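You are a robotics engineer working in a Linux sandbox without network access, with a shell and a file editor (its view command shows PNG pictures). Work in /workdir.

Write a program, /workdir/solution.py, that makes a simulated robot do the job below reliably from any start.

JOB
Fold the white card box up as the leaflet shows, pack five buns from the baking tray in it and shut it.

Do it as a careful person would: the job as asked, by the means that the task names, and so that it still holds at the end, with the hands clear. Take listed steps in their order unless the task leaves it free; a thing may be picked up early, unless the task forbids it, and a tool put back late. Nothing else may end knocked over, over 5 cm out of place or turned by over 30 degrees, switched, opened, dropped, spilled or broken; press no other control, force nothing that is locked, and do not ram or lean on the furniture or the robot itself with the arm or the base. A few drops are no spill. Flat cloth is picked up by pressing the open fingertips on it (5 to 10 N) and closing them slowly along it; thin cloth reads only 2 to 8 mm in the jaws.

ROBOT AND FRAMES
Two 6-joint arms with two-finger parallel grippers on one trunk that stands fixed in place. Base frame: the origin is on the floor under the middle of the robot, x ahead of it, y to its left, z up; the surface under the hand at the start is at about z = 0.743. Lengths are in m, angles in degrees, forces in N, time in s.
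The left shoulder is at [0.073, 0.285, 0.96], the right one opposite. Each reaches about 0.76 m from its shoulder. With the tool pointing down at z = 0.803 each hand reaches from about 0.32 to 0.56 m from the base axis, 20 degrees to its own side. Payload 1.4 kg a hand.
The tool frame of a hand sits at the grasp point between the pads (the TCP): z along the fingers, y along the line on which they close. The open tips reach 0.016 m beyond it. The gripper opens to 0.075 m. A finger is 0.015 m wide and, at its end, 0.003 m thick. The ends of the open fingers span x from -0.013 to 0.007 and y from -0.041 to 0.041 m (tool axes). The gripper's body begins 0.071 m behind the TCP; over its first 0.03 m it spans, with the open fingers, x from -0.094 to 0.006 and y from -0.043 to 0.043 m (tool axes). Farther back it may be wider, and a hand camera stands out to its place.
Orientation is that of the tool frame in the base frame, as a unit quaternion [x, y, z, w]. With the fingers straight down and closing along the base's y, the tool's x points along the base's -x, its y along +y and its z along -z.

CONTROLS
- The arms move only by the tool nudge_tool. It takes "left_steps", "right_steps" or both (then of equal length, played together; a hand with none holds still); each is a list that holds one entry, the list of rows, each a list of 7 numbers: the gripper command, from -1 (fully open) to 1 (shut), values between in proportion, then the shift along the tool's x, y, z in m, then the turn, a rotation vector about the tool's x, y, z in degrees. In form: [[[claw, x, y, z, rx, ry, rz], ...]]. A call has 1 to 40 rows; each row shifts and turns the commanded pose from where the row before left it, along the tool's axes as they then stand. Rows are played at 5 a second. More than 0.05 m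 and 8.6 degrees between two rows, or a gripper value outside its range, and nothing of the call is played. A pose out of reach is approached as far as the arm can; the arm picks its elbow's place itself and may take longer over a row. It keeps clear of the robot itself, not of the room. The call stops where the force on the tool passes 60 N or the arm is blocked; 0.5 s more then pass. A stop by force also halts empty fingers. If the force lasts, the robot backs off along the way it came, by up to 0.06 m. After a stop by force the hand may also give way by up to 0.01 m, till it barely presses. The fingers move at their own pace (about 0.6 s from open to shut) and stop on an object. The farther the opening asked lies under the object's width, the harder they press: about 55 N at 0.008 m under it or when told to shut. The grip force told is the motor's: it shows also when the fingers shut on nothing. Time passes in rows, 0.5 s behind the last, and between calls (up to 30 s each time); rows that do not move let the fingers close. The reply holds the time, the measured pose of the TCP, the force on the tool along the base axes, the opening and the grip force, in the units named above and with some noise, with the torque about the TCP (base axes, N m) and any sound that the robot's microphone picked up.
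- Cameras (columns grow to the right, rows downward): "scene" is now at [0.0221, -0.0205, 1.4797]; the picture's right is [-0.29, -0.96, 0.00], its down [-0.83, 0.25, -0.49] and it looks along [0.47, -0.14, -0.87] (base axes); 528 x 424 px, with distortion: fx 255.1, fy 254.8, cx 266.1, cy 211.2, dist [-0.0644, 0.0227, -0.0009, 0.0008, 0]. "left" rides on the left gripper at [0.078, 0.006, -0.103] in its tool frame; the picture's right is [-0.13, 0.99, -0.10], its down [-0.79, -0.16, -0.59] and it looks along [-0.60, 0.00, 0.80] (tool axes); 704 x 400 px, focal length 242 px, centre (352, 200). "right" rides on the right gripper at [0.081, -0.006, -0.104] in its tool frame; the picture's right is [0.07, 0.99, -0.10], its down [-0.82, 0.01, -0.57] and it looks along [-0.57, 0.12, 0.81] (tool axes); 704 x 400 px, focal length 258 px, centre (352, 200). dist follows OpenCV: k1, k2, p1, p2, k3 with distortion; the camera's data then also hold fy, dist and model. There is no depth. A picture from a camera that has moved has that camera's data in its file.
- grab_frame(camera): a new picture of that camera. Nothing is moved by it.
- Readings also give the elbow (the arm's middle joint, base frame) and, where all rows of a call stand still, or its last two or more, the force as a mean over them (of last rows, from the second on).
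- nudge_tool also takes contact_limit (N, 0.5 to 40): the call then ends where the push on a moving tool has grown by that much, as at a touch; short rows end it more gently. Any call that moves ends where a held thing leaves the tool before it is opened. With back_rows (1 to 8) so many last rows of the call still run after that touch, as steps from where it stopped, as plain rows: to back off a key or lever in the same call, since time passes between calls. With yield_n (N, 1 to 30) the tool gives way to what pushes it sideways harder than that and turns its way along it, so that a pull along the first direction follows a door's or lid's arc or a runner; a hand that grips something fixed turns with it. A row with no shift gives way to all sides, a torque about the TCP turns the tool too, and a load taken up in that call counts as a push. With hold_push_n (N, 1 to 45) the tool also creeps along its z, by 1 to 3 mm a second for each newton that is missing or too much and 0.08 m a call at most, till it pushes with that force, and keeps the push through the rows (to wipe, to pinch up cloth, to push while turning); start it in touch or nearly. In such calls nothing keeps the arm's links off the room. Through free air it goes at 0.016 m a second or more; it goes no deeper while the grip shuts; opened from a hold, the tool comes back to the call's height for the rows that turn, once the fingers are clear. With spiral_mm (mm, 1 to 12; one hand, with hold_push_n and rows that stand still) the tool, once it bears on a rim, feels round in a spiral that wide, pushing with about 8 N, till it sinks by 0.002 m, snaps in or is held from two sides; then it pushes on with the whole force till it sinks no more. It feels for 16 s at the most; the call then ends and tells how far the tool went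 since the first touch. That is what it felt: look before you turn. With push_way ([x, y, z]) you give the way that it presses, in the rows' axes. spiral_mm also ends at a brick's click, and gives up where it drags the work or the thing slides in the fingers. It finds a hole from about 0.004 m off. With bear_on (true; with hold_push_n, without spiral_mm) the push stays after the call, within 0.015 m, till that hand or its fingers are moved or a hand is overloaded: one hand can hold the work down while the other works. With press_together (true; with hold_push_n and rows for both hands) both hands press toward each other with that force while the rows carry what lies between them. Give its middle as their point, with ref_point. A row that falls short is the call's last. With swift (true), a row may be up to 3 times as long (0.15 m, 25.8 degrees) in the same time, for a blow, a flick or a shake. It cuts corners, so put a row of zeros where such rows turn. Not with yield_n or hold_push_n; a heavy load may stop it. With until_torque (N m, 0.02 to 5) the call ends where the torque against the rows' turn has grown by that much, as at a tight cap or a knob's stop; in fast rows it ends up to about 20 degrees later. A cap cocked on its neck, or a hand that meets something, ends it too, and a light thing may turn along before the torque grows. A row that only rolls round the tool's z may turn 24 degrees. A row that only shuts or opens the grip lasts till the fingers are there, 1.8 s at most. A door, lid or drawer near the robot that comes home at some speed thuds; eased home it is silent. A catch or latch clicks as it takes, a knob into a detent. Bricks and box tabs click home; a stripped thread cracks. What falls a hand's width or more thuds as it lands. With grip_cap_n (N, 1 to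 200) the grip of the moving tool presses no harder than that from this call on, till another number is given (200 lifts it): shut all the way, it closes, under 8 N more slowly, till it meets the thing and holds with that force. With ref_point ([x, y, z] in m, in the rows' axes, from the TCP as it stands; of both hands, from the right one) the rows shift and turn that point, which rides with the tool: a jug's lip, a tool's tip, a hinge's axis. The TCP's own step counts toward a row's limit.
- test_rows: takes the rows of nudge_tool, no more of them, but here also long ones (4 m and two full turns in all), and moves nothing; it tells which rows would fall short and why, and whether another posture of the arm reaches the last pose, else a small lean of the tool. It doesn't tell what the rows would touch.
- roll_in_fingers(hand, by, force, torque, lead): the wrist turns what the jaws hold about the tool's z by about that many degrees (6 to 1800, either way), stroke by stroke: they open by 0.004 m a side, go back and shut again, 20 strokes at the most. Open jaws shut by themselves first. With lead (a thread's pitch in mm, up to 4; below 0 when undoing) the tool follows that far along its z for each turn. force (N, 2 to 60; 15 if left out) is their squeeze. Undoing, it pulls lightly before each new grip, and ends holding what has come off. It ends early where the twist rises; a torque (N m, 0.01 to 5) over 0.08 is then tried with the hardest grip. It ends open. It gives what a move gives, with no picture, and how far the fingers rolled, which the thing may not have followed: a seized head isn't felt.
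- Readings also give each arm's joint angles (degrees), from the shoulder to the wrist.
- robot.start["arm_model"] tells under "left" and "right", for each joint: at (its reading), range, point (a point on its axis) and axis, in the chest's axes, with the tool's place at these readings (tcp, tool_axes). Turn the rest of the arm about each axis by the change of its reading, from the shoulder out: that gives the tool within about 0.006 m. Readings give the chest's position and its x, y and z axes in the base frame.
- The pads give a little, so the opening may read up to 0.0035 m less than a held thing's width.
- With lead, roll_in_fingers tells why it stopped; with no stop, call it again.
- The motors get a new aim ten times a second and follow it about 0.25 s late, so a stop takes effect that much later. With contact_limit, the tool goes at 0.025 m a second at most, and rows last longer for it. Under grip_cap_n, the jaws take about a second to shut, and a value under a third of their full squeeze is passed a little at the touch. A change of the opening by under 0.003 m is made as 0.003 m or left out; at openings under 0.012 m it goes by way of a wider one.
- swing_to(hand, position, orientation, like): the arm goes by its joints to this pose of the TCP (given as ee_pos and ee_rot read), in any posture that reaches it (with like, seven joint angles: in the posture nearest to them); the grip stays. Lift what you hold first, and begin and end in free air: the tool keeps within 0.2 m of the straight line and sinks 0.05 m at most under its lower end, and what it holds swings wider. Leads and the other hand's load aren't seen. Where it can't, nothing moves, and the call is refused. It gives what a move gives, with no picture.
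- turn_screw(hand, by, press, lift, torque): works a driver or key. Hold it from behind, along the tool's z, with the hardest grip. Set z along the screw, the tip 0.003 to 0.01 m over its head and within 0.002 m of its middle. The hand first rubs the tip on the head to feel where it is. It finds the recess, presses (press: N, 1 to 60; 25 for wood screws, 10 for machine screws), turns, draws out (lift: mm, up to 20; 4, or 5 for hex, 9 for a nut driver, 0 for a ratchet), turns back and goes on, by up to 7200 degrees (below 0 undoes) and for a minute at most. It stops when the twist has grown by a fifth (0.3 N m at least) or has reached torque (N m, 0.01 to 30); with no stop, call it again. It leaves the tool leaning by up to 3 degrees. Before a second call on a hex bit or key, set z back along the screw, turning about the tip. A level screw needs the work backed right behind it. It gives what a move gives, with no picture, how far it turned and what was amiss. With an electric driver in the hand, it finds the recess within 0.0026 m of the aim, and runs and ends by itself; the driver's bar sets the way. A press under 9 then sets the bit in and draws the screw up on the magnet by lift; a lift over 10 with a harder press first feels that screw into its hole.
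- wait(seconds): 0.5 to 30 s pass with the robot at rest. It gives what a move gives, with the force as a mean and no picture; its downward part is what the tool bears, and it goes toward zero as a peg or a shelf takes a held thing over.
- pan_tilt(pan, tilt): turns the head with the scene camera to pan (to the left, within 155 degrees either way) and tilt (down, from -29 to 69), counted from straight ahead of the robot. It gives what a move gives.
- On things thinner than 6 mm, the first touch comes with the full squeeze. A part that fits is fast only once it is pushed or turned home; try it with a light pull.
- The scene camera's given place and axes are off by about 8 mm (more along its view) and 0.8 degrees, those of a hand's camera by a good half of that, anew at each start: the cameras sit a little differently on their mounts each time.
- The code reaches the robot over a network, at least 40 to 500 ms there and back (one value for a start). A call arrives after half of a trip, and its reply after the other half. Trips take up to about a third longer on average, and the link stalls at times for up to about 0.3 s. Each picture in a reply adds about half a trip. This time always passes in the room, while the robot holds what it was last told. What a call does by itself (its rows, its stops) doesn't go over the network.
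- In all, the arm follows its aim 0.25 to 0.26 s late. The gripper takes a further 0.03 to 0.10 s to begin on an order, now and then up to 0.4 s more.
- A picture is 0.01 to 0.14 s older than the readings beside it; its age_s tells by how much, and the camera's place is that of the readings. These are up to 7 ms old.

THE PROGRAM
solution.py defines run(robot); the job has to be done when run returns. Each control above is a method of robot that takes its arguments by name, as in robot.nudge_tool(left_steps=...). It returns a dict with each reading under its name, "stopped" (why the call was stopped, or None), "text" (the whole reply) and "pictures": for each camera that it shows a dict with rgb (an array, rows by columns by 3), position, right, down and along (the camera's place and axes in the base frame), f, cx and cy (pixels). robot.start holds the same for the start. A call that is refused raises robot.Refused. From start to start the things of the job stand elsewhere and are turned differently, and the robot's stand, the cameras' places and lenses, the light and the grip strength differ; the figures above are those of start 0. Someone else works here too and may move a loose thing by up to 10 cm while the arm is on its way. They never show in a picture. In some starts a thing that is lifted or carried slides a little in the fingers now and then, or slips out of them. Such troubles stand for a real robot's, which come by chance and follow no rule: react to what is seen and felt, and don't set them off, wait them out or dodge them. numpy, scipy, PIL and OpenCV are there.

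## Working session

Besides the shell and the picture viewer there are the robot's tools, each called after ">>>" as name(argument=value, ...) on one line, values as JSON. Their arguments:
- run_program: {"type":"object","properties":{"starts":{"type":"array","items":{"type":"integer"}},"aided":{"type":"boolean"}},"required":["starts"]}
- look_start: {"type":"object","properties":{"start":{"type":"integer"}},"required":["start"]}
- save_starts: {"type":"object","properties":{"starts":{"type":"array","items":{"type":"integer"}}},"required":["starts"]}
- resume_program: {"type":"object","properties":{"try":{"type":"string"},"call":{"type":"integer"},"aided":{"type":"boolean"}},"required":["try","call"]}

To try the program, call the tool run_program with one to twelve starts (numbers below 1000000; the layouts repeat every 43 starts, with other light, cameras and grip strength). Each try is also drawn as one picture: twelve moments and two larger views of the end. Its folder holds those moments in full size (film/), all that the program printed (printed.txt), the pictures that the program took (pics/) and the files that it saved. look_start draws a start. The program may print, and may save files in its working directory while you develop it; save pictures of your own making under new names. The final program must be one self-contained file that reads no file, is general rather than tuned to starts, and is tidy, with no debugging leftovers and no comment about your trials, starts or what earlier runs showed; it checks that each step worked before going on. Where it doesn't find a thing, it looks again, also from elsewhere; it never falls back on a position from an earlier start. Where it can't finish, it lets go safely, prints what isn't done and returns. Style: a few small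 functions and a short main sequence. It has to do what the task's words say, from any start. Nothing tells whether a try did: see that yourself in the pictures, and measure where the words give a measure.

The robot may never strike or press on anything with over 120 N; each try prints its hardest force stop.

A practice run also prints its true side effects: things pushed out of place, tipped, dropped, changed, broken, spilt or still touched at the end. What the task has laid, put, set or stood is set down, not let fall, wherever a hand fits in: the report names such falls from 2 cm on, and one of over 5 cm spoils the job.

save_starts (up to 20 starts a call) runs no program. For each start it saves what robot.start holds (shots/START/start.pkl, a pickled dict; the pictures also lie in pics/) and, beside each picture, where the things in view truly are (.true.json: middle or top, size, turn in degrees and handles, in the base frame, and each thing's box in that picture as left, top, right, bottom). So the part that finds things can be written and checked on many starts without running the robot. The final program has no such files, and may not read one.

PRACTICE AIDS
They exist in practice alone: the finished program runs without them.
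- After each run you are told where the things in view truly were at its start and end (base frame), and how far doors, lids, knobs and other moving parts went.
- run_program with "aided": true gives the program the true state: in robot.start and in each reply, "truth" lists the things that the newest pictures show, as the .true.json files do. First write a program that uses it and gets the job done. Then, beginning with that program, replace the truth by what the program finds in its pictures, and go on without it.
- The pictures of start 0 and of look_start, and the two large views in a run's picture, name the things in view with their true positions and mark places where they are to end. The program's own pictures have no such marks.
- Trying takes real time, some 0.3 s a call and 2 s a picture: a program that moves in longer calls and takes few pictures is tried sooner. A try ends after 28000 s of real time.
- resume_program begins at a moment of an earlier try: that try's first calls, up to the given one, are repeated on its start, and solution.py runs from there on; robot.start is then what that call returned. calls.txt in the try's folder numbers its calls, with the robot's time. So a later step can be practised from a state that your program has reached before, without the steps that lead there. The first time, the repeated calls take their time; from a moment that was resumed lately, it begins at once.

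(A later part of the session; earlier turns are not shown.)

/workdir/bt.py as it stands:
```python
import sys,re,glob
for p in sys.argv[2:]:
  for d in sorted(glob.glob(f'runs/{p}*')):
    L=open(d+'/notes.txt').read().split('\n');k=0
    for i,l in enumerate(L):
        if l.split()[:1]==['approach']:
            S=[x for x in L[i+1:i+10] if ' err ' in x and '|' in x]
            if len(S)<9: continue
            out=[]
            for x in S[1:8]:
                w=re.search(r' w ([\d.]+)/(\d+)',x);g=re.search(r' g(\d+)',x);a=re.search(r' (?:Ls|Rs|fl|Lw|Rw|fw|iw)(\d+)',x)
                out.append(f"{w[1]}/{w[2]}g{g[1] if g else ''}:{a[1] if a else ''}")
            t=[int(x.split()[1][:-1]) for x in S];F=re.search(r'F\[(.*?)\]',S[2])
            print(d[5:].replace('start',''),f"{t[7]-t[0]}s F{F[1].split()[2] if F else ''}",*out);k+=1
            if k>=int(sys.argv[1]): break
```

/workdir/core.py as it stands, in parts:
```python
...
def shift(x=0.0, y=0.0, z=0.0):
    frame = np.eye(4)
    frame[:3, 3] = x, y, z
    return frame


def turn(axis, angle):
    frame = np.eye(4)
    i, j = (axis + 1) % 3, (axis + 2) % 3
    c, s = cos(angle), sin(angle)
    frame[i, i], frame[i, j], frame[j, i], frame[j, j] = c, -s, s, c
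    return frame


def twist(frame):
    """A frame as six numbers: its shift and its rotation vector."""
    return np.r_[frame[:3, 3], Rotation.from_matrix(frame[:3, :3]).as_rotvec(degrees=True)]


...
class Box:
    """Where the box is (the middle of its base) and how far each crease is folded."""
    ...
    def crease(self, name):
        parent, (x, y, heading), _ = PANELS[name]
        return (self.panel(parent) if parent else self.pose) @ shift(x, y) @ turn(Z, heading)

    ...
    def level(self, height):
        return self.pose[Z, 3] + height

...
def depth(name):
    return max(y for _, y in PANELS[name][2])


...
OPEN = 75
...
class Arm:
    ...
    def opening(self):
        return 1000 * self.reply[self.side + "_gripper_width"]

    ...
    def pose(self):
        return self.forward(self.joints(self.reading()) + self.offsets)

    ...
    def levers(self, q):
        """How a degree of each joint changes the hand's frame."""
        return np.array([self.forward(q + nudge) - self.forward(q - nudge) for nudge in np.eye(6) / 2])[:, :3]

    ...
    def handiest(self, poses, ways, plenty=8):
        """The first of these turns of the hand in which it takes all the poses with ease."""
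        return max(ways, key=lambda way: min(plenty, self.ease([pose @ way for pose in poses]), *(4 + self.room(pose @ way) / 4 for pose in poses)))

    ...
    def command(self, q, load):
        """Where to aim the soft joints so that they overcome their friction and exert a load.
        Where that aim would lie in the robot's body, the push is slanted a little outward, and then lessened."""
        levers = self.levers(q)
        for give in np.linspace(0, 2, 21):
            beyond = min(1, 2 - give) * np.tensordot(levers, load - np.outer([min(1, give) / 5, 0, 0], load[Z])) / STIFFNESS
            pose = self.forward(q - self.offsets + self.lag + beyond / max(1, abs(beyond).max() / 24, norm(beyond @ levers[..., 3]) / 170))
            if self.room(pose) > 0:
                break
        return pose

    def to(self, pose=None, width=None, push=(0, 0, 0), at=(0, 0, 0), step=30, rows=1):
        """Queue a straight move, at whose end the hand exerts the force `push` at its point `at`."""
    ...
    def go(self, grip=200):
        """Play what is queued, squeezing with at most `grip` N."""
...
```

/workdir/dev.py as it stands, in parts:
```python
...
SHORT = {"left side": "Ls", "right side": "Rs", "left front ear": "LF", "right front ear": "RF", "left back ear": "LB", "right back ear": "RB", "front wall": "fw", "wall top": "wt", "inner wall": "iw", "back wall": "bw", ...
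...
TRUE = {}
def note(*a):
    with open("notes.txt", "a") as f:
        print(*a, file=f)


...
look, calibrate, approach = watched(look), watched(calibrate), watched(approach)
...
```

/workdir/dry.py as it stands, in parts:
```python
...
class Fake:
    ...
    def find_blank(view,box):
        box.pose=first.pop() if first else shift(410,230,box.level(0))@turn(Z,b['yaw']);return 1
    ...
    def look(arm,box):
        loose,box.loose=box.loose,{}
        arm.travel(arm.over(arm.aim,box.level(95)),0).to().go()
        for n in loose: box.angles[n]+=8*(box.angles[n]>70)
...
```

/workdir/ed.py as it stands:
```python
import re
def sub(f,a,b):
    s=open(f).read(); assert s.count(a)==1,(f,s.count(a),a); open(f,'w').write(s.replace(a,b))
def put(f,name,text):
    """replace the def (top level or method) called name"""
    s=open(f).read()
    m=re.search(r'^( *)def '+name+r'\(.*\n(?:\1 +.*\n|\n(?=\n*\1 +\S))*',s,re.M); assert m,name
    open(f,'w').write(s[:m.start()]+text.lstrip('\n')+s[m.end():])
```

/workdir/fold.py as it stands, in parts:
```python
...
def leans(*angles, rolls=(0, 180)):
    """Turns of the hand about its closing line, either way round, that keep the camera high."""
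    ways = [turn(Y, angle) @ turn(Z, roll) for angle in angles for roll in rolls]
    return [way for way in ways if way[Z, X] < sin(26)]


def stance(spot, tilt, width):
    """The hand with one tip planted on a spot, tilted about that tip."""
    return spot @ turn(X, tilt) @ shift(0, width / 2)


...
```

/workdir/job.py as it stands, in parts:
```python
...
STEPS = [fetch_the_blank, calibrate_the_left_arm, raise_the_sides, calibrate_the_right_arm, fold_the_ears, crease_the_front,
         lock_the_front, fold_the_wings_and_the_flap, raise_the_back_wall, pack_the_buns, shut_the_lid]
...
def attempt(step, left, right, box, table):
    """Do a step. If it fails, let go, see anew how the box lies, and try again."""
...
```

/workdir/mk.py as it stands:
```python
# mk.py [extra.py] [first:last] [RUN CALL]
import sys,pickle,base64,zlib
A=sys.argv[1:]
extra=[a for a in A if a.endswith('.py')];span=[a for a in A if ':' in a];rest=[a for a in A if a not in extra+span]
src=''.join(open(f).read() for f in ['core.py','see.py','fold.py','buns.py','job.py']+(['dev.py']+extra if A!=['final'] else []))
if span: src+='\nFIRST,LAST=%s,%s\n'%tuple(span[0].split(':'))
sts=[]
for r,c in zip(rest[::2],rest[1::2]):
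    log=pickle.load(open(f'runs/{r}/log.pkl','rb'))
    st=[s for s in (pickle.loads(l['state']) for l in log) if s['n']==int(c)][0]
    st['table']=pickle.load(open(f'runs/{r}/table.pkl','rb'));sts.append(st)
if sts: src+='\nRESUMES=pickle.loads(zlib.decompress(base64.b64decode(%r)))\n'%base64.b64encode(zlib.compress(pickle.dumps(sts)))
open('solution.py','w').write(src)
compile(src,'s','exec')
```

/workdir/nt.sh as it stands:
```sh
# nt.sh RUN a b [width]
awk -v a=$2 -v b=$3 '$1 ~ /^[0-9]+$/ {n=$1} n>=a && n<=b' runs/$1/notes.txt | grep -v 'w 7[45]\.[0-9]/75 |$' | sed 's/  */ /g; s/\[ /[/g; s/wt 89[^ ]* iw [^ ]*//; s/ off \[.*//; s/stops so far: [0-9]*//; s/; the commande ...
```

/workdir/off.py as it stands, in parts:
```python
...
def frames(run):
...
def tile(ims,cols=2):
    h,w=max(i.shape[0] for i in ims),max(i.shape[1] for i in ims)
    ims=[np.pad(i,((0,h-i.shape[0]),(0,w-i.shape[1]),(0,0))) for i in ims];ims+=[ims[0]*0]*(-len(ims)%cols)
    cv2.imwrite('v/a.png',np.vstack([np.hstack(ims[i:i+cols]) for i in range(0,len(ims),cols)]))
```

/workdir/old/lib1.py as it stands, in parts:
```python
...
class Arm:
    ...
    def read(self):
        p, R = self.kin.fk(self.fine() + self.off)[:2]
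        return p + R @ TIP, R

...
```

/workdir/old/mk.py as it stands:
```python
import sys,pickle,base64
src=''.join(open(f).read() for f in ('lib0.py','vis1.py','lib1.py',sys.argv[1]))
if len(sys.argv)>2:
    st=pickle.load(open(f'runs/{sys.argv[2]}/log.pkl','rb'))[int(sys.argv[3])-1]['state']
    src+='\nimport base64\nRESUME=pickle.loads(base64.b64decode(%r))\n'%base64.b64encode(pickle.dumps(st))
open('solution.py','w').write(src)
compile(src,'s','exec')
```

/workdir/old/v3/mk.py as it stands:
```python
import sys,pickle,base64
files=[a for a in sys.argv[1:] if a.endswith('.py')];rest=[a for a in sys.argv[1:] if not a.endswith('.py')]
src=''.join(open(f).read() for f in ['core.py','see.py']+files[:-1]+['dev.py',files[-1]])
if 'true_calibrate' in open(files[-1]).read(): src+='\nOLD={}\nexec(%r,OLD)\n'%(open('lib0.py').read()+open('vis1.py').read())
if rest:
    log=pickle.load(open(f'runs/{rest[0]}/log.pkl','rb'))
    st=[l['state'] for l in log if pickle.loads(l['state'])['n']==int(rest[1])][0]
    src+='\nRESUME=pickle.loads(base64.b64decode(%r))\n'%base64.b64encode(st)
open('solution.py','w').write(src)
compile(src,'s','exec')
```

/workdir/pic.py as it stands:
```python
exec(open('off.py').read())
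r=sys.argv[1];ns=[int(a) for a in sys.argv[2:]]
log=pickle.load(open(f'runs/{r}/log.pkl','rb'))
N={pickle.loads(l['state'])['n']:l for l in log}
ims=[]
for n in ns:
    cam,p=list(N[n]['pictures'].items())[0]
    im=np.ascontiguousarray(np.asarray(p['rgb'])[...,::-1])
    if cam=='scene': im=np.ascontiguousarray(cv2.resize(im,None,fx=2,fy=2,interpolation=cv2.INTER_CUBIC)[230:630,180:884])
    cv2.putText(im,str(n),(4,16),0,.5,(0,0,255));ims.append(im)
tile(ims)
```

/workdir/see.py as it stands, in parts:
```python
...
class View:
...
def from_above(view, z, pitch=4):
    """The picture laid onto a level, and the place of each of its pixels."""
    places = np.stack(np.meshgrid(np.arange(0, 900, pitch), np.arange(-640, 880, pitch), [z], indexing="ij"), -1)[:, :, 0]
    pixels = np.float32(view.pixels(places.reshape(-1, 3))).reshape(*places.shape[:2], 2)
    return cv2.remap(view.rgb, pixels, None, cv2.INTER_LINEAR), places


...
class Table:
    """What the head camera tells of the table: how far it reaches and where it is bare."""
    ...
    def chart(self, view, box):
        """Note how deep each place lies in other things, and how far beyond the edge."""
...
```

```bash
cd /workdir && cat > charts.py <<'E'
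exec(open('off.py').read())
ims=[]
for run in sys.argv[1:]:
    F=[f for f in frames(run)]
    k=next(i for i,f in enumerate(F) if f[1]=='left')
    T=Table(types.SimpleNamespace(pan_tilt=lambda **k:0));box=Box(np.eye(4))
    v=View(F[k-1][3]);find_blank(v,box);T.chart(v,box)
    im,pl=from_above(v,box.level(0));im=np.ascontiguousarray(im[...,::-1])
    im[T.within>19]=im[T.within>19]//2+np.uint8([127,0,0]);im[T.beyond>0]//=2
    im=np.ascontiguousarray(im[25:215,30:370][::-1,::-1]);cv2.putText(im,run,(2,14),0,.5,(0,255,255),2);ims.append(im)
tile(ims,3 if len(ims)<10 else 4)
E
python3 charts.py $(cd runs; ls -d 094*); python3 bt.py 4 094_start70 094_start63
```

```text
094_70 10s F39 65.6/55g10: 65.1/54g19:3 65.1/61g20:7 64.8/61g18:12 60.2/61g0: 54.5/56g0: 49.4/50g0:
094_70 10s F39 64.5/55g10: 64.3/52g20:3 64.0/60g20:7 63.7/60g18:12 59.1/60g0: 53.5/55g0: 48.6/48g0:
094_70 10s F41 64.8/54g14: 64.5/53g18:4 64.0/60g19:8 59.4/60g0: 54.3/55g0: 48.6/50g0: 41.6/44g0:
094_70 10s F38 64.5/54g6: 64.3/52g19:4 64.0/60g20:7 63.7/60g19:12 59.1/60g0: 53.5/55g0: 48.6/48g0:
094_63 10s F43 69.4/54g10: 65.6/57g16: 65.3/62g23:6 64.9/61g21:10 60.5/61g0: 55.4/56g0: 51.3/50g0:
094_63 10s F42 68.0/55g10: 66.6/56g17:3 66.3/63g23:7 66.0/62g21:12 65.6/62g18:18 64.6/62g13:26 63.2/60g13:35
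094_63 14s F31 61.5/40g14:23 58.1/54g6:42 54.4/51g12:56 49.6/47g6:63 74.8/75g:32 74.8/75g: 74.8/75g:
094_63 13s F32 60.9/53g0: 52.4/39g16:52 46.2/30g8:64 41.8/24g6:71 41.8/20g5:72 74.8/75g:39 75.1/75g:
```

View /workdir/v/a.png

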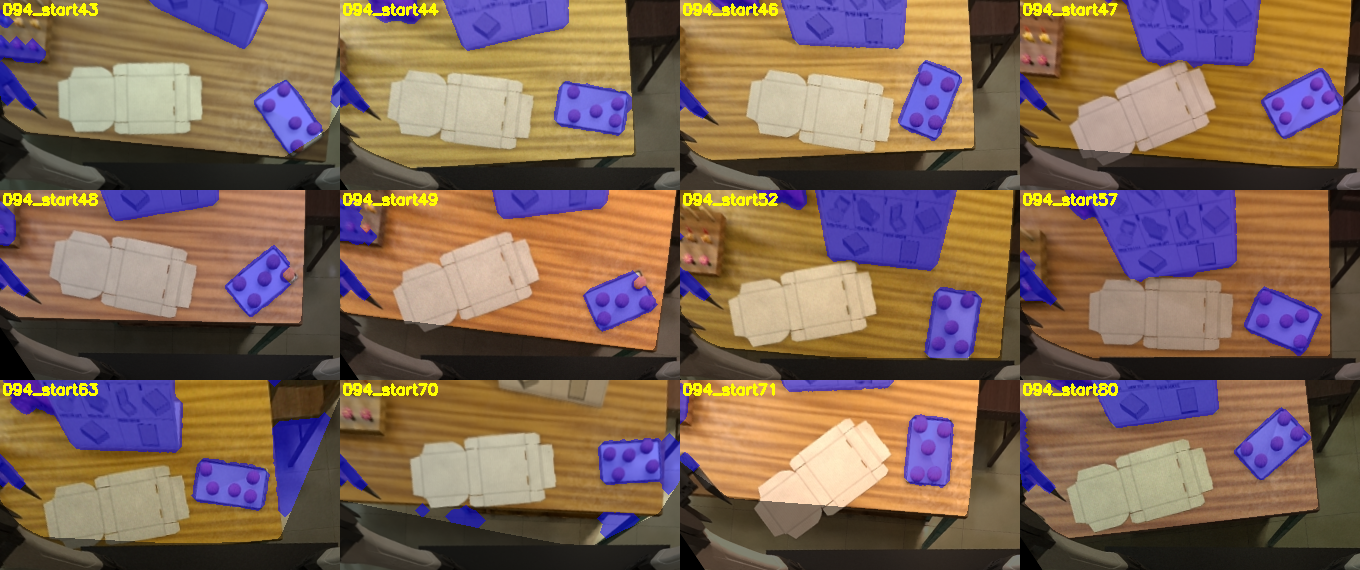

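```bash
cd /workdir && ./nt.sh 094_start70 33 50 150; echo; grep -m1 -B8 '@@ Ls 3' runs/095_start70/notes.txt | cut -c1-170; python3 bt.py 14 094_start70 | tail -10; python3 pic.py 094_start70 35 58
```

```text
 approach 0.90 pose err [0.1 -1.5 1.3 0.2]
37 61s l [-123 22 -9] err [-11 7 -10 2 2 0] w 74.8/75 F[6 -1 31] g0 |
39 62s l [-118 24 -9] err [-10 9 -10 3 2 0] w 65.6/55 F[-2 -2 36] g10 | 492 163 743 5
41 64s l [-117 24 -7] err [-11 8 -10 3 2 0] w 65.1/54 F[-7 -3 39] g19 | Ls3
43 65s l [-116 24 -6] err [-10 9 -10 3 1 0] w 65.1/61 F[-6 -3 40] g20 | Ls7
45 66s l [-114 24 -4] err [-8 8 -11 4 1 0] w 64.8/61 F[-8 -4 42] g18 | Ls12
47 68s l [-111 23 -2] err [-5 8 -11 4 1 0] w 60.2/61 F[-6 -2 39] g0 |
49 69s l [-106 23 0] err [-4 8 -11 4 1 0] w 54.5/56 F[-3 -4 39] g0 | 493 163 743 5

34 58s l [-112   16   22] err [-1  1 -2  0  0  0] w 75.1/75 |
    approach 0.84 pose err [-0.6 -0.8  1.4  0.1] off [-0.   0.   0.   0.1 -0.1 -0. ]
37 61s l [-123   19   -8] err [-11   4  -7   1   2   0] w 75.1/75 F[ 3  0 38] g0 |
39 63s l [-116   21   -8] err [-8  6 -7  1  2  0] w 66.7/55 F[-4 -3 36] g14 |
41 64s l [-116   21   -7] err [-8  6 -7  1  2  0] w 66.7/55 F[-7 -1 37] g14 | Ls4
43 66s l [-114   20   -5] err [-6  5 -7  1  1  0] w 66.4/64 F[-8 -2 39] g13 | 481 188 743 6 Ls8
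45 67s l [-112   20   -2] err [-5  5 -6  1  1  0] w 65.9/63 F[-6  0 38] g11 | Ls14
47 68s l [-111   20    0] err [-4  5 -7  1  1  0] w 65.3/63 F[-7 -1 39] g13 | Ls19
@@ Ls 3 44 0.12 OK 67g14:4(8) 66g13:8(6) 66g11:14(5) 65g13:19(4) [-7 -1 39]
094_70 10s F39 65.6/55g10: 65.1/54g19:3 65.1/61g20:7 64.8/61g18:12 60.2/61g0: 54.5/56g0: 49.4/50g0:
094_70 10s F39 64.5/55g10: 64.3/52g20:3 64.0/60g20:7 63.7/60g18:12 59.1/60g0: 53.5/55g0: 48.6/48g0:
094_70 10s F41 64.8/54g14: 64.5/53g18:4 64.0/60g19:8 59.4/60g0: 54.3/55g0: 48.6/50g0: 41.6/44g0:
094_70 10s F38 64.5/54g6: 64.3/52g19:4 64.0/60g20:7 63.7/60g19:12 59.1/60g0: 53.5/55g0: 48.6/48g0:
094_70 10s F42 61.3/54g7: 58.6/49g16:5 58.3/55g19:9 57.8/54g17:14 57.5/54g16:18 52.9/54g0:2 47.8/48g0:
094_70 10s F39 64.5/55g10:3 64.3/52g19:4 64.0/60g20:8 63.7/60g18:14 63.2/60g16:19 62.4/59g10:27 61.0/57g14:36
094_70 15s F29 60.8/40g5:22 56.2/53g10:42 52.4/49g8:55 48.6/45g8:64 75.1/75g:33 75.1/75g: 75.1/75g:
094_70 13s F28 57.0/53g3:37 37.0/35g1:78 18.9/19g0:109 18.4/19g0:117 18.4/19g0: 75.1/75g:66 75.1/75g:
094_70 14s F30 57.5/53g0: 36.2/36g6:107 26.7/23g6:136 23.2/23g5:139 23.2/23g5: 75.1/75g:81 75.1/75g:Traceback (most recent call last):
  File "/workdir/pic.py", line 7, in <module>
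    cam,p=list(N[n]['pictures'].items())[0]
          ~~~~~~~~~~~~~~~~~~~~~~~~~~~~~~^^^
IndexError: list index out of range
```

View /workdir/v/a.png

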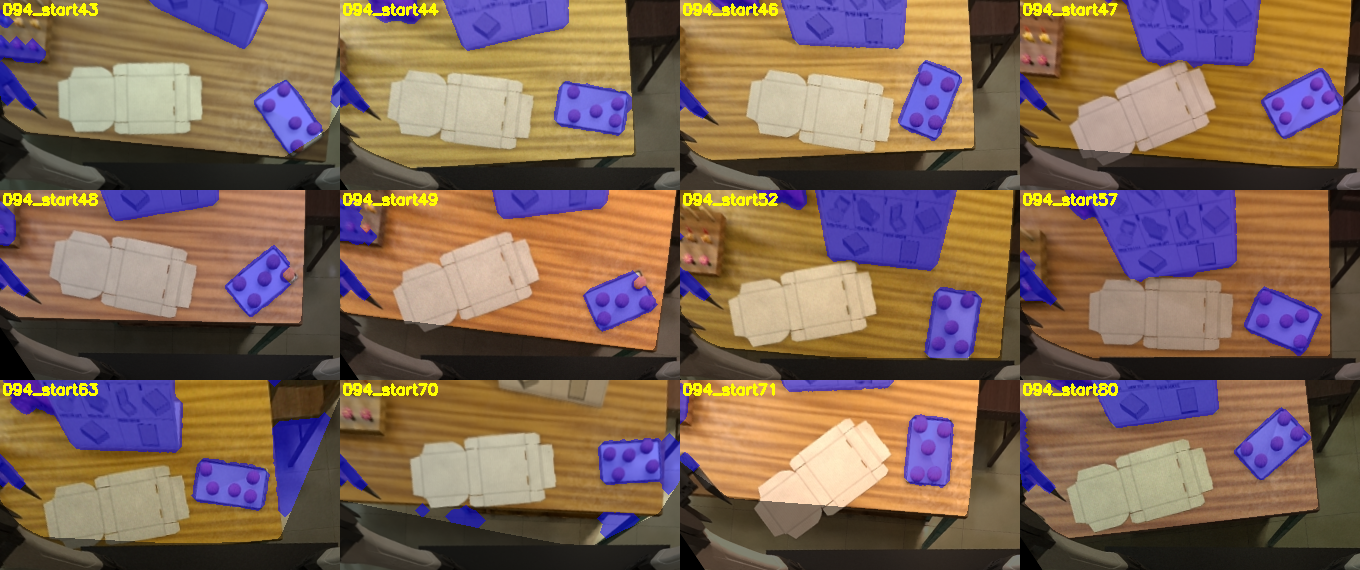

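```bash
cd /workdir && python3 - <<'E'
from ed import *
sub('core.py','norm(beyond @ levers[..., 3]) / 170','norm(beyond @ levers[..., 3]) / 222')
E
cat > x8.py <<'E'


LADDER = [(g, -5, 2.5) for g in (10, 14, 20, 30)] + [(g, lean, 2.5) for lean in (-14, 4, 12) for g in (14, 22)] + [(17, -5, 7), (17, -5, -2)]


def trial(arm, box, name, along, way, cap, lean, dip):
    inside, way = 67 - depth(name), way @ turn(Y, lean) @ shift(-15)

    def hand(tilt, width):
        return stance(box.crease(name) @ shift(along, -inside, 1.5), tilt, width) @ way

    def move(tilt, width, claw, inward=0.08, press=52, at=1):
        push = box.crease(name)[:3, :3] @ [0, -inward * press, -press]
        return arm.to(hand(tilt, width), claw, push, (0, -at * way[Y, Y] * width / 2, 0), rows=3)

    at = -0.6 if dip < 0 else 1
    tilt, out = -abs(dip), []
    approach(arm, box, shift(z=25) @ hand(tilt, OPEN))
    arm.to(shift(z=10) @ hand(tilt, OPEN)).to(hand(tilt, OPEN), step=4)
    move(tilt, OPEN, OPEN, 0, 40, at).go()
    for tilt, closing, grip in [(tilt, 20, min(cap, 11)), (0, 10, min(cap, 16)), (3, 5, cap)] + [(7, 5, cap)] * 4:
        move(tilt, min(67, arm.opening()), arm.opening() - closing if len(out) < 4 else arm.width, at=at if closing == 20 else 1).go(grip)
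        out.append(f"{arm.opening():.0f}g{arm.reply['left_grasp_force']:.0f}:{TRUE[name]['now']:.1f}")
        F = arm.reply["left_force"]
        if norm((arm.pose() - arm.aim)[:2, 3]) > 30:
            out.append("SKID")
            break
        if len(out) > 2 and TRUE[name]['now'] < 2:
            break
    e = twist(inv(arm.aim) @ arm.pose())
    note("@@", SHORT[name], cap, lean, dip, *out[1:], np.round(F).astype(int), f"ry{e[4]:.0f} rz{e[5]:.0f}")
    arm.to(width=OPEN, rows=3).to(shift(z=15) @ arm.aim).go()
    return out[-1]


def main(L, R, box, table):
    for step in STEPS[:2]:
        attempt(step, L, R, box, table)
    name, along = ("left side", 30) if box.pose[X, 3] > 395 else ("right side", -30)
    for level in LADDER:
        spot = box.crease(name) @ shift(along, -25, 1.5)
        poses = [stance(spot, -5, OPEN), stance(spot, 0, OPEN) @ shift(z=80), stance(spot, 32, OPEN), stance(spot, 32, 20)]
        way = L.handiest(poses, leans(0), 4)
        try:
            result = trial(L, box, name, along, way, *level)
        except Failed as e:
            note("@@", SHORT[name], level, e)
            result = "SKID"
            L.to(width=OPEN, rows=3).to(shift(z=15) @ L.aim).go()
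        if result == "SKID":
            look(L, box)
E
python3 mk.py x8.py
```

```text
(no output)
```

>>> run_program(starts=[46,48,63,70], aided=true)

```text
start 46: the program ran to its end; ended at 372 s after 307 calls; force stops 1, the hardest at 60 N; side effects: the hand isn't clear of bun box; picture: runs/099_start46/film.png
truly, at the start (base frame, m): white card box middle [0.416, 0.175, 0.737], turned -8.0 degrees; bun middle [0.55, -0.149, 0.752], turned -165.0 degrees; white card box inside top [0.416, 0.177, 0.739], turned -8.0 degrees; bun middle [0.525, -0.237, 0.752], turned -57.0 degrees; bun middle [0.385, -0.113, 0.752], turned 35.0 degrees; bun middle [0.375, -0.187, 0.752], turned -66.0 degrees; bun middle [0.455, -0.175, 0.752], turned -95.0 degrees; baking tray middle [0.468, -0.169, 0.741], turned 68.0 degrees; white card box left front ear middle [0.284, 0.071, 0.737], turned to -0.0 degrees (shut 90.0, open 0.0); white card box inner wall middle [0.391, 0.001, 0.737], turned to 0.0 degrees (shut 90.0, open 0.0); white card box wall top middle [0.395, 0.028, 0.737], turned to -0.0 degrees (shut 90.0, open 0.0); white card box front wall middle [0.399, 0.055, 0.737], turned to -0.0 degrees (shut 90.0, open 0.0); white card box left side middle [0.301, 0.192, 0.737], turned to 0.0 degrees (shut 90.0, open 0.0); white card box right front ear middle [0.514, 0.038, 0.737], turned to -0.0 degrees (shut 90.0, open 0.0); white card box left back ear middle [0.318, 0.311, 0.737], turned to 0.0 degrees (shut 90.0, open 0.0); white card box right side middle [0.531, 0.159, 0.737], turned to 0.0 degrees (shut 90.0, open 0.0)
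truly, at the end (base frame, m): white card box middle [0.42, 0.186, 0.737], turned -9.0 degrees; white card box inside top [0.42, 0.188, 0.739], turned -9.0 degrees; bun middle [0.525, -0.237, 0.752], turned -57.0 degrees; bun middle [0.375, -0.187, 0.752], turned -66.0 degrees; white card box left side middle [0.305, 0.204, 0.737], turned to 0.1 degrees (shut 90.0, open 0.0); white card box left back ear middle [0.324, 0.323, 0.737], turned to 0.0 degrees (shut 90.0, open 0.0); white card box back wall middle [0.439, 0.306, 0.737], turned to 0.0 degrees (shut 90.0, open 0.0); white card box right side middle [0.535, 0.168, 0.737], turned to 0.2 degrees (shut 90.0, open 0.0); white card box left lid wing middle [0.352, 0.44, 0.737], turned to 0.0 degrees (shut 90.0, open 0.0); white card box right back ear middle [0.553, 0.288, 0.737], turned to 0.0 degrees (shut 90.0, open 0.0); white card box lid middle [0.456, 0.421, 0.737], turned to -0.0 degrees (shut 90.0, open 0.0); white card box right lid wing middle [0.562, 0.408, 0.737], turned to 0.0 degrees (shut 90.0, open 0.0); white card box lid flap middle [0.474, 0.531, 0.737], turned to 0.0 degrees (shut 90.0, open 0.0); baking tray middle [0.468, -0.169, 0.741], turned 68.0 degrees
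truly, parts that move: white card box left front ear turns from 90 (shut) to 0 (open) degrees: -0 at the start, -0 to -0 on the way, 0 at the end; white card box inner wall turns from 90 (shut) to 0 (open) degrees: 0 at the start, 0 to 0 on the way, 0 at the end; white card box wall top turns from 90 (shut) to 0 (open) degrees: -0 at the start, -0 to -0 on the way, 0 at the end; white card box front wall turns from 90 (shut) to 0 (open) degrees: -0 at the start, -0 to -0 on the way, 0 at the end; white card box left side turns from 90 (shut) to 0 (open) degrees: 0 at the start, 0 to 13.5 on the way, 0.1 at the end; white card box right front ear turns from 90 (shut) to 0 (open) degrees: -0 at the start, -0 to -0 on the way, 0 at the end; white card box left back ear turns from 90 (shut) to 0 (open) degrees: 0 at the start, 0 to 0 on the way, 0 at the end; white card box right side turns from 90 (shut) to 0 (open) degrees: 0 at the start, 0 to 0.2 on the way, 0.2 at the end

start 48: the program ran to its end; ended at 320 s after 291 calls; force stops 0; side effects: the hand isn't clear of bun box; picture: runs/099_start48/film.png
truly, at the start (base frame, m): white card box middle [0.449, 0.182, 0.736], turned -11.0 degrees; bun middle [0.556, -0.263, 0.751], turned 27.0 degrees; white card box inside top [0.449, 0.184, 0.738], turned -11.0 degrees; bun middle [0.488, -0.229, 0.751], turned 160.0 degrees; bun middle [0.401, -0.189, 0.751], turned -146.0 degrees; bun middle [0.505, -0.32, 0.751], turned 109.0 degrees; bun middle [0.468, -0.129, 0.751], turned -154.0 degrees; white card box left front ear middle [0.311, 0.084, 0.736], turned to -0.0 degrees (shut 90.0, open 0.0); white card box front wall middle [0.425, 0.063, 0.736], turned to -0.0 degrees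 (shut 90.0, open 0.0); white card box wall top middle [0.42, 0.036, 0.736], turned to -0.0 degrees (shut 90.0, open 0.0); white card box inner wall middle [0.415, 0.009, 0.736], turned to 0.0 degrees (shut 90.0, open 0.0); white card box left side middle [0.335, 0.205, 0.736], turned to -0.0 degrees (shut 90.0, open 0.0); white card box right front ear middle [0.539, 0.04, 0.736], turned to -0.0 degrees (shut 90.0, open 0.0); white card box left back ear middle [0.358, 0.323, 0.736], turned to 0.0 degrees (shut 90.0, open 0.0); white card box right side middle [0.563, 0.16, 0.736], turned to 0.0 degrees (shut 90.0, open 0.0); white card box back wall middle [0.472, 0.301, 0.736], turned to -0.0 degrees (shut 90.0, open 0.0)
truly, at the end (base frame, m): white card box middle [0.503, 0.253, 0.736], turned -9.0 degrees; bun middle [0.556, -0.263, 0.751], turned 27.0 degrees; white card box inside top [0.503, 0.255, 0.738], turned -9.0 degrees; bun middle [0.488, -0.229, 0.751], turned 160.0 degrees; bun middle [0.505, -0.32, 0.751], turned 109.0 degrees; white card box left side middle [0.388, 0.272, 0.737], turned to 2.7 degrees (shut 90.0, open 0.0); white card box left back ear middle [0.408, 0.391, 0.738], turned to 0.4 degrees (shut 90.0, open 0.0); white card box back wall middle [0.523, 0.373, 0.736], turned to 0.2 degrees (shut 90.0, open 0.0); white card box left front ear middle [0.369, 0.151, 0.737], turned to 0.1 degrees (shut 90.0, open 0.0); white card box front wall middle [0.483, 0.134, 0.736], turned to 0.2 degrees (shut 90.0, open 0.0); white card box wall top middle [0.479, 0.106, 0.736], turned to -0.0 degrees (shut 90.0, open 0.0); white card box right side middle [0.618, 0.234, 0.736], turned to 0.1 degrees (shut 90.0, open 0.0); white card box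 inner wall middle [0.474, 0.079, 0.737], turned to -0.0 degrees (shut 90.0, open 0.0); white card box right front ear middle [0.598, 0.114, 0.736], turned to 0.0 degrees (shut 90.0, open 0.0); baking tray middle [0.482, -0.221, 0.739], turned 39.0 degrees
truly, parts that move: white card box left front ear turns from 90 (shut) to 0 (open) degrees: -0 at the start, -0 to 0.1 on the way, 0.1 at the end; white card box front wall turns from 90 (shut) to 0 (open) degrees: -0 at the start, -0 to 0.2 on the way, 0.2 at the end; white card box wall top turns from 90 (shut) to 0 (open) degrees: -0 at the start, -0 to -0 on the way, -0 at the end; white card box inner wall turns from 90 (shut) to 0 (open) degrees: 0 at the start, 0 to 0 on the way, -0 at the end; white card box left side turns from 90 (shut) to 0 (open) degrees: -0 at the start, -0 to 15.9 on the way, 2.7 at the end; white card box right front ear turns from 90 (shut) to 0 (open) degrees: -0 at the start, -0 to -0 on the way, 0 at the end; white card box left back ear turns from 90 (shut) to 0 (open) degrees: 0 at the start, 0 to 0.5 on the way, 0.4 at the end; white card box right side turns from 90 (shut) to 0 (open) degrees: 0 at the start, 0 to 0.1 on the way, 0.1 at the end

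start 63: the program ran to its end; ended at 271 s after 293 calls; force stops 0; side effects: none; picture: runs/099_start63/film.png
truly, at the start (base frame, m): white card box middle [0.273, 0.279, 0.732], turned 8.0 degrees; bun middle [0.485, 0.007, 0.747], turned -153.0 degrees; white card box inside top [0.273, 0.28, 0.733], turned 8.0 degrees; bun middle [0.45, -0.18, 0.747], turned 8.0 degrees; bun middle [0.41, -0.018, 0.747], turned 88.0 degrees; bun middle [0.376, -0.167, 0.747], turned -177.0 degrees; bun middle [0.401, -0.105, 0.747], turned -103.0 degrees; white card box front wall middle [0.29, 0.159, 0.732], turned to -0.0 degrees (shut 90.0, open 0.0); white card box right side middle [0.388, 0.295, 0.732], turned to 0.0 degrees (shut 90.0, open 0.0); white card box wall top middle [0.294, 0.131, 0.732], turned to -0.0 degrees (shut 90.0, open 0.0); white card box right front ear middle [0.405, 0.174, 0.732], turned to -0.0 degrees (shut 90.0, open 0.0); white card box inner wall middle [0.298, 0.104, 0.732], turned to 0.0 degrees (shut 90.0, open 0.0); white card box left front ear middle [0.175, 0.141, 0.732], turned to -0.0 degrees (shut 90.0, open 0.0); white card box back wall middle [0.255, 0.399, 0.732], turned to -0.0 degrees (shut 90.0, open 0.0); white card box right back ear middle [0.37, 0.415, 0.732], turned to 0.0 degrees (shut 90.0, open 0.0); white card box lid middle [0.239, 0.513, 0.732], turned to 0.0 degrees (shut 90.0, open 0.0)
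truly, at the end (base frame, m): white card box middle [0.353, 0.287, 0.732], turned 8.0 degrees; bun middle [0.485, 0.007, 0.747], turned -153.0 degrees; bun middle [0.45, -0.18, 0.747], turned 8.0 degrees; bun middle [0.41, -0.018, 0.747], turned 88.0 degrees; bun middle [0.376, -0.167, 0.747], turned -177.0 degrees; bun middle [0.401, -0.105, 0.747], turned -103.0 degrees; white card box right back ear middle [0.451, 0.423, 0.732], turned to 0.3 degrees (shut 90.0, open 0.0); white card box right side middle [0.468, 0.304, 0.732], turned to -0.0 degrees (shut 90.0, open 0.0); white card box back wall middle [0.336, 0.407, 0.732], turned to -0.0 degrees (shut 90.0, open 0.0); white card box right lid wing middle [0.424, 0.54, 0.732], turned to 0.0 degrees (shut 90.0, open 0.0); white card box lid middle [0.319, 0.522, 0.732], turned to 0.0 degrees (shut 90.0, open 0.0); card box leaflet middle [0.674, 0.32, 0.863], turned -92.0 degrees; white card box left back ear middle [0.221, 0.39, 0.732], turned to 0.1 degrees (shut 90.0, open 0.0); white card box right front ear middle [0.486, 0.182, 0.732], turned to 0.0 degrees (shut 90.0, open 0.0); white card box left lid wing middle [0.214, 0.51, 0.732], turned to 0.0 degrees (shut 90.0, open 0.0); white card box left side middle [0.238, 0.27, 0.732], turned to 0.1 degrees (shut 90.0, open 0.0)
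truly, parts that move: white card box front wall turns from 90 (shut) to 0 (open) degrees: -0 at the start, -0 to 0.1 on the way, 0 at the end; white card box right side turns from 90 (shut) to 0 (open) degrees: 0 at the start, 0 to 13.1 on the way, -0 at the end; white card box wall top turns from 90 (shut) to 0 (open) degrees: -0 at the start, -0 to -0 on the way, -0 at the end; white card box right front ear turns from 90 (shut) to 0 (open) degrees: -0 at the start, -0 to 0.1 on the way, 0 at the end; white card box inner wall turns from 90 (shut) to 0 (open) degrees: 0 at the start, 0 to 0 on the way, 0 at the end; white card box left front ear turns from 90 (shut) to 0 (open) degrees: -0 at the start, -0 to 0.1 on the way, 0.1 at the end; white card box back wall turns from 90 (shut) to 0 (open) degrees: -0 at the start, -0 to 0.1 on the way, -0 at the end; white card box right back ear turns from 90 (shut) to 0 (open) degrees: 0 at the start, 0 to 0.3 on the way, 0.3 at the end

start 70: the program ran to its end; ended at 260 s after 259 calls; force stops 0; side effects: the hand isn't clear of bun box; picture: runs/099_start70/film.png
truly, at the start (base frame, m): white card box middle [0.477, -0.01, 0.743], turned 2.0 degrees; bun middle [0.469, -0.294, 0.76], turned 42.0 degrees; white card box inside top [0.477, -0.008, 0.745], turned 2.0 degrees; bun middle [0.545, -0.338, 0.76], turned 58.0 degrees; bun middle [0.578, -0.41, 0.76], turned -52.0 degrees; bun middle [0.549, -0.26, 0.76], turned 71.0 degrees; bun middle [0.5, -0.432, 0.76], turned -132.0 degrees; white card box left side middle [0.361, -0.015, 0.743], turned to 0.0 degrees (shut 90.0, open 0.0); white card box left back ear middle [0.356, 0.106, 0.743], turned to 0.0 degrees (shut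 90.0, open 0.0); white card box left front ear middle [0.366, -0.137, 0.743], turned to -0.0 degrees (shut 90.0, open 0.0); white card box back wall middle [0.472, 0.111, 0.743], turned to -0.0 degrees (shut 90.0, open 0.0); white card box left lid wing middle [0.361, 0.226, 0.743], turned to 0.0 degrees (shut 90.0, open 0.0); white card box front wall middle [0.482, -0.131, 0.743], turned to -0.0 degrees (shut 90.0, open 0.0); white card box wall top middle [0.483, -0.159, 0.743], turned to -0.0 degrees (shut 90.0, open 0.0); white card box inner wall middle [0.484, -0.186, 0.743], turned to 0.0 degrees (shut 90.0, open 0.0); white card box lid middle [0.467, 0.227, 0.743], turned to 0.0 degrees (shut 90.0, open 0.0)
truly, at the end (base frame, m): white card box middle [0.482, 0.184, 0.743], turned 6.0 degrees; bun middle [0.469, -0.294, 0.76], turned 42.0 degrees; white card box inside top [0.482, 0.186, 0.745], turned 6.0 degrees; bun middle [0.545, -0.338, 0.76], turned 58.0 degrees; bun middle [0.578, -0.41, 0.76], turned -52.0 degrees; bun middle [0.549, -0.26, 0.76], turned 71.0 degrees; bun middle [0.5, -0.432, 0.76], turned -132.0 degrees; white card box left side middle [0.367, 0.172, 0.746], turned to 7.5 degrees (shut 90.0, open 0.0); white card box left back ear middle [0.354, 0.292, 0.746], turned to 0.0 degrees (shut 90.0, open 0.0); white card box back wall middle [0.469, 0.305, 0.743], turned to 0.0 degrees (shut 90.0, open 0.0); white card box right side middle [0.597, 0.196, 0.743], turned to 0.0 degrees (shut 90.0, open 0.0); white card box left lid wing middle [0.351, 0.412, 0.743], turned to 0.0 degrees (shut 90.0, open 0.0); white card box right back ear middle [0.585, 0.316, 0.743], turned to 0.0 degrees (shut 90.0, open 0.0); white card box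 lid middle [0.457, 0.42, 0.743], turned to -0.0 degrees (shut 90.0, open 0.0); white card box right lid wing middle [0.563, 0.434, 0.743], turned to 0.0 degrees (shut 90.0, open 0.0); baking tray middle [0.525, -0.35, 0.747], turned 4.0 degrees
truly, parts that move: white card box left side turns from 90 (shut) to 0 (open) degrees: 0 at the start, 0 to 21.6 on the way, 7.5 at the end; white card box left back ear turns from 90 (shut) to 0 (open) degrees: 0 at the start, 0 to 0 on the way, 0 at the end; white card box left front ear turns from 90 (shut) to 0 (open) degrees: -0 at the start, -0 to 0.1 on the way, 0 at the end; white card box back wall turns from 90 (shut) to 0 (open) degrees: -0 at the start, -0 to -0 on the way, 0 at the end; white card box left lid wing turns from 90 (shut) to 0 (open) degrees: 0 at the start, 0 to 0 on the way, 0 at the end; white card box front wall turns from 90 (shut) to 0 (open) degrees: -0 at the start, -0 to -0 on the way, 0 at the end; white card box wall top turns from 90 (shut) to 0 (open) degrees: -0 at the start, -0 to -0 on the way, -0 at the end; white card box inner wall turns from 90 (shut) to 0 (open) degrees: 0 at the start, 0 to 0 on the way, -0 at the end
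```

```bash
cd /workdir && grep @@ runs/099*/notes.txt | sed 's/runs\/099_start//; s/\/notes.txt:@@//' | cut -c1-150
```

```text
46 Ls 10 -5 2.5 65g10:3.2 64g9:7.2 64g7:12.3 64g7:12.3 64g7:12.3 64g7:12.3 [-6  2 49] ry0 rz0
46 Ls 14 -5 2.5 64g11:3.0 64g11:7.0 64g8:12.4 64g8:12.6 64g8:12.6 64g8:12.6 [-5  2 47] ry-0 rz-0
46 Ls 20 -5 2.5 66g13:3.7 65g16:7.7 65g16:13.0 65g16:12.9 65g16:12.9 64g16:12.8 [-5  2 46] ry0 rz0
46 Ls 30 -5 2.5 64g14:3.2 62g16:7.5 60g18:12.6 60g17:13.1 60g16:13.3 60g16:13.3 [-3  1 48] ry0 rz-0
46 Ls 14 -14 2.5 65g17:2.7 65g17:7.0 64g16:12.4 64g15:12.4 64g15:12.4 64g15:12.3 [-5  2 52] ry-0 rz-0
46 Ls 22 -14 2.5 66g12:2.7 66g20:7.1 64g18:12.7 64g18:12.7 64g18:12.7 64g18:12.7 [-6  2 53] ry0 rz-0
46 Ls 14 4 2.5 62g14:4.7 62g13:8.4 62g11:13.5 61g11:13.5 61g10:13.5 61g11:13.5 [-5  1 48] ry-2 rz0
46 Ls 22 4 2.5 61g16:4.0 60g18:8.0 59g17:12.8 59g16:13.0 59g16:13.0 59g16:13.0 [-5  0 46] ry-2 rz0
46 Ls 14 12 2.5 62g15:4.1 62g14:8.1 62g12:12.9 62g12:12.9 62g12:12.9 62g12:12.9 [-4  0 47] ry-2 rz-0
46 Ls 22 12 2.5 63g15:3.8 61g18:8.0 60g17:12.6 60g16:12.9 60g17:12.9 60g17:12.9 [-6  1 48] ry-2 rz1
46 Ls (17, -5, 7) the left arm was stopped on its way
46 Ls 17 -5 -2 64g17:3.2 64g16:7.6 63g14:12.8 63g14:13.1 63g16:13.1 63g15:13.0 [-3  1 48] ry1 rz-0
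48 Ls 10 -5 2.5 67g11:3.6 66g10:8.1 66g8:12.9 66g8:13.0 66g8:13.0 66g8:13.0 [-7  3 48] ry1 rz0
48 Ls 14 -5 2.5 68g11:4.1 67g16:8.2 67g14:13.7 67g14:13.7 67g14:13.7 67g14:13.7 [-3  3 46] ry2 rz-0
48 Ls 20 -5 2.5 65g15:3.9 65g16:8.4 65g16:13.3 65g16:13.3 65g17:13.3 65g16:13.3 [-3  2 49] ry1 rz0
48 Ls 30 -5 2.5 66g14:4.4 66g27:8.2 65g25:13.7 65g25:13.9 65g24:13.9 65g24:13.9 [-5  2 49] ry2 rz-0
48 Ls 14 -14 2.5 67g14:3.7 67g14:7.4 67g12:12.9 67g12:12.9 67g12:12.9 67g12:12.9 [-5  3 49] ry1 rz-1
48 Ls 22 -14 2.5 67g13:4.0 67g20:8.0 66g26:13.6 66g26:13.6 66g26:13.6 66g25:13.6 [-4  3 49] ry2 rz-1
48 Ls 14 4 2.5 66g13:3.6 66g12:7.6 65g10:13.2 65g10:13.5 65g10:13.5 65g10:13.5 [-5  1 47] ry-0 rz1
48 Ls 22 4 2.5 65g15:4.2 65g21:7.9 64g26:13.3 64g26:13.4 64g26:13.4 64g26:13.4 [-6  1 48] ry-0 rz0
48 Ls 14 12 2.5 64g14:4.1 64g13:7.4 64g11:12.5 64g11:12.5 64g11:12.5 64g11:12.5 [-5  0 47] ry-1 rz1
48 Ls 22 12 2.5 65g10:4.3 64g21:7.9 64g26:13.7 64g27:13.7 64g26:13.7 64g26:13.6 [-4  2 50] ry-3 rz-0
48 Ls 17 -5 7 52g13:7.7 52g15:11.3 51g15:15.8 51g14:15.9 51g14:15.9 51g14:15.8 [-4  1 50] ry-1 rz0
48 Ls 17 -5 -2 65g15:4.5 65g14:9.4 65g16:14.7 64g16:15.0 64g16:15.0 64g15:15.0 [-5  1 47] ry-1 rz-0
63 Rs 10 -5 2.5 66g8:2.3 66g7:7.2 66g12:12.5 66g11:12.7 66g11:12.7 66g12:12.7 [ 6  0 52] ry-1 rz1
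63 Rs 14 -5 2.5 63g14:3.2 63g13:7.4 62g12:11.7 62g12:12.3 62g11:12.3 62g12:12.3 [ 7 -1 51] ry-0 rz0
63 Rs 20 -5 2.5 65g17:3.6 64g16:7.7 64g22:12.7 64g21:12.7 64g21:13.1 64g21:13.1 [ 6  2 49] ry-0 rz1
63 Rs 30 -5 2.5 65g17:3.9 65g27:7.5 64g26:12.8 64g25:12.8 64g24:12.8 64g25:12.8 [ 7  0 50] ry-1 rz0
63 Rs 14 -14 2.5 65g16:1.0 65g15:5.3 62g0:0.0 [ 7 -1 51] ry1 rz1
63 Rs 22 -14 2.5 66g16:2.8 66g22:6.8 66g20:12.1 66g20:12.3 66g20:12.3 66g20:12.3 [ 6  0 54] ry-0 rz0
63 Rs 14 4 2.5 63g16:1.2 63g16:5.4 62g14:11.1 62g14:11.1 62g14:11.1 62g14:11.1 [ 4  3 47] ry-2 rz0
63 Rs 22 4 2.5 63g15:2.8 63g22:6.2 63g20:11.3 63g20:11.6 63g20:12.0 63g20:12.0 [ 6  2 49] ry-3 rz1
63 Rs 14 12 2.5 64g13:0.9 64g13:5.2 64g11:10.0 64g11:10.0 64g11:10.0 64g11:10.0 [ 5  3 49] ry-3 rz1
63 Rs 22 12 2.5 65g12:1.5 65g22:4.9 65g20:10.5 65g20:10.5 65g20:10.5 65g20:10.5 [ 3  4 50] ry-4 rz1
63 Rs 17 -5 7 44g0:0.0 40g0:0.0 [ 6  0 46] ry0 rz0
63 Rs (17, -5, -2) the left arm was stopped on its way
70 Ls 10 -5 2.5 65g8:3.7 65g8:8.0 64g11:13.0 64g11:13.1 64g10:13.1 64g11:13.1 [-5  0 48] ry-1 rz0
70 Ls 14 -5 2.5 66g12:4.4 66g12:8.1 66g10:13.7 66g10:13.8 66g10:13.8 66g10:13.8 [-6 -1 45] ry-1 rz0
70 Ls 20 -5 2.5 66g14:4.8 66g19:8.3 66g18:13.7 66g20:13.8 66g20:13.9 66g20:13.9 [-6 -1 46] ry-1 rz0
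70 Ls 30 -5 2.5 68g14:4.2 67g26:8.8 67g24:14.0 67g24:14.0 67g24:14.0 67g24:14.0 [-6 -2 46] ry-1 rz0
70 Ls (14, -14, 2.5) the left arm has no room for its work
70 Ls (22, -14, 2.5) the left arm has no room for its work
70 Ls 14 4 2.5 64g15:3.6 64g15:7.8 64g11:12.9 64g12:13.0 64g12:13.0 64g11:12.9 [-6 -3 47] ry-4 rz0
70 Ls 22 4 2.5 62g14:3.7 62g26:8.2 61g24:12.9 61g23:13.1 61g23:13.1 61g23:13.1 [-2 -4 48] ry-3 rz-0
70 Ls 14 12 2.5 65g8:3.9 64g15:7.5 64g13:13.1 64g13:13.2 64g13:13.2 64g13:13.2 [-4 -4 47] ry-4 rz0
70 Ls 22 12 2.5 64g14:3.7 64g26:7.8 64g24:13.1 64g23:13.4 64g24:13.3 64g23:13.3 [-5 -3 47] ry-4 rz0
70 Ls 17 -5 7 66g15:11.0 66g14:15.1 66g13:20.8 66g14:20.8 66g15:20.7 66g16:20.7 [-4 -2 49] ry-2 rz0
70 Ls 17 -5 -2 66g15:12.3 65g15:16.2 65g15:21.6 65g14:21.6 65g15:21.6 65g14:21.6 [-5  0 47] ry-1 rz-1
```

```bash
cd /workdir && cat > x8.py <<'E'


LADDER = [(g, -5, 2.5) for g in (6, 8, 10, 13, 16, 20, 30)]


def trial(arm, box, name, along, way, cap, lean, dip):
    inside, way = 67 - depth(name), way @ turn(Y, lean) @ shift(-15)

    def hand(tilt, width):
        return stance(box.crease(name) @ shift(along, -inside, 1.5), tilt, width) @ way

    def move(tilt, width, claw, inward=0.08, press=52, at=1):
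        push = box.crease(name)[:3, :3] @ [0, -inward * press, -press]
        return arm.to(hand(tilt, width), claw, push, (0, -at * way[Y, Y] * width / 2, 0), rows=2)

    tilt, out = -abs(dip), []
    approach(arm, box, shift(z=25) @ hand(tilt, OPEN))
    arm.to(shift(z=10) @ hand(tilt, OPEN)).to(hand(tilt, OPEN), step=4)
    move(tilt, OPEN, OPEN, 0, 40).go()
    for tilt, closing, grip in [(tilt, 20, min(cap, 11)), (0, 10, min(cap, 16)), (3, 5, cap)] + [(t, 5, cap) for t in (5, 6, 7, 8, 9, 10, 11, 12, 14)]:
        move(tilt, min(67, arm.opening()), arm.opening() - closing if len(out) < 4 else arm.width).go(grip)
        out.append(f"{arm.reply['left_grasp_force']:.0f}:{TRUE[name]['now']:.1f}")
        F = arm.reply["left_force"]
        if norm((arm.pose() - arm.aim)[:2, 3]) > 30:
            out.append("SKID")
            break
        if len(out) > 2 and TRUE[name]['now'] < 2 + tilt / 3:
            out.append("lost")
            break
    note("@@", SHORT[name], cap, *out[1:], round(F[2]))
    arm.to(width=OPEN, rows=3).to(shift(z=15) @ arm.aim).go()
    return out[-1]


def main(L, R, box, table):
    for step in STEPS[:2]:
        attempt(step, L, R, box, table)
    for name, along in [("left side", 30)] * int(box.pose[X, 3] > 395) + [("right side", -30)] * int(box.pose[X, 3] < 440) + [("lid flap", 0)]:
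      for level in LADDER:
        spot = box.crease(name) @ shift(along, -25, 1.5)
        poses = [stance(spot, -5, OPEN), stance(spot, 0, OPEN) @ shift(z=80), stance(spot, 32, OPEN), stance(spot, 32, 20)]
        way = L.handiest(poses, leans(0, 10, -10, 20, -20), 4)
        try:
            result = trial(L, box, name, along, way, *level)
        except Failed as e:
            note("@@", SHORT[name], level, e)
            L.to(width=OPEN, rows=3).to(shift(z=15) @ L.aim).go()
            break
        if result == "SKID":
            look(L, box)
        if ":" in result:
            break
E
python3 mk.py x8.py
```

```text
(no output)
```

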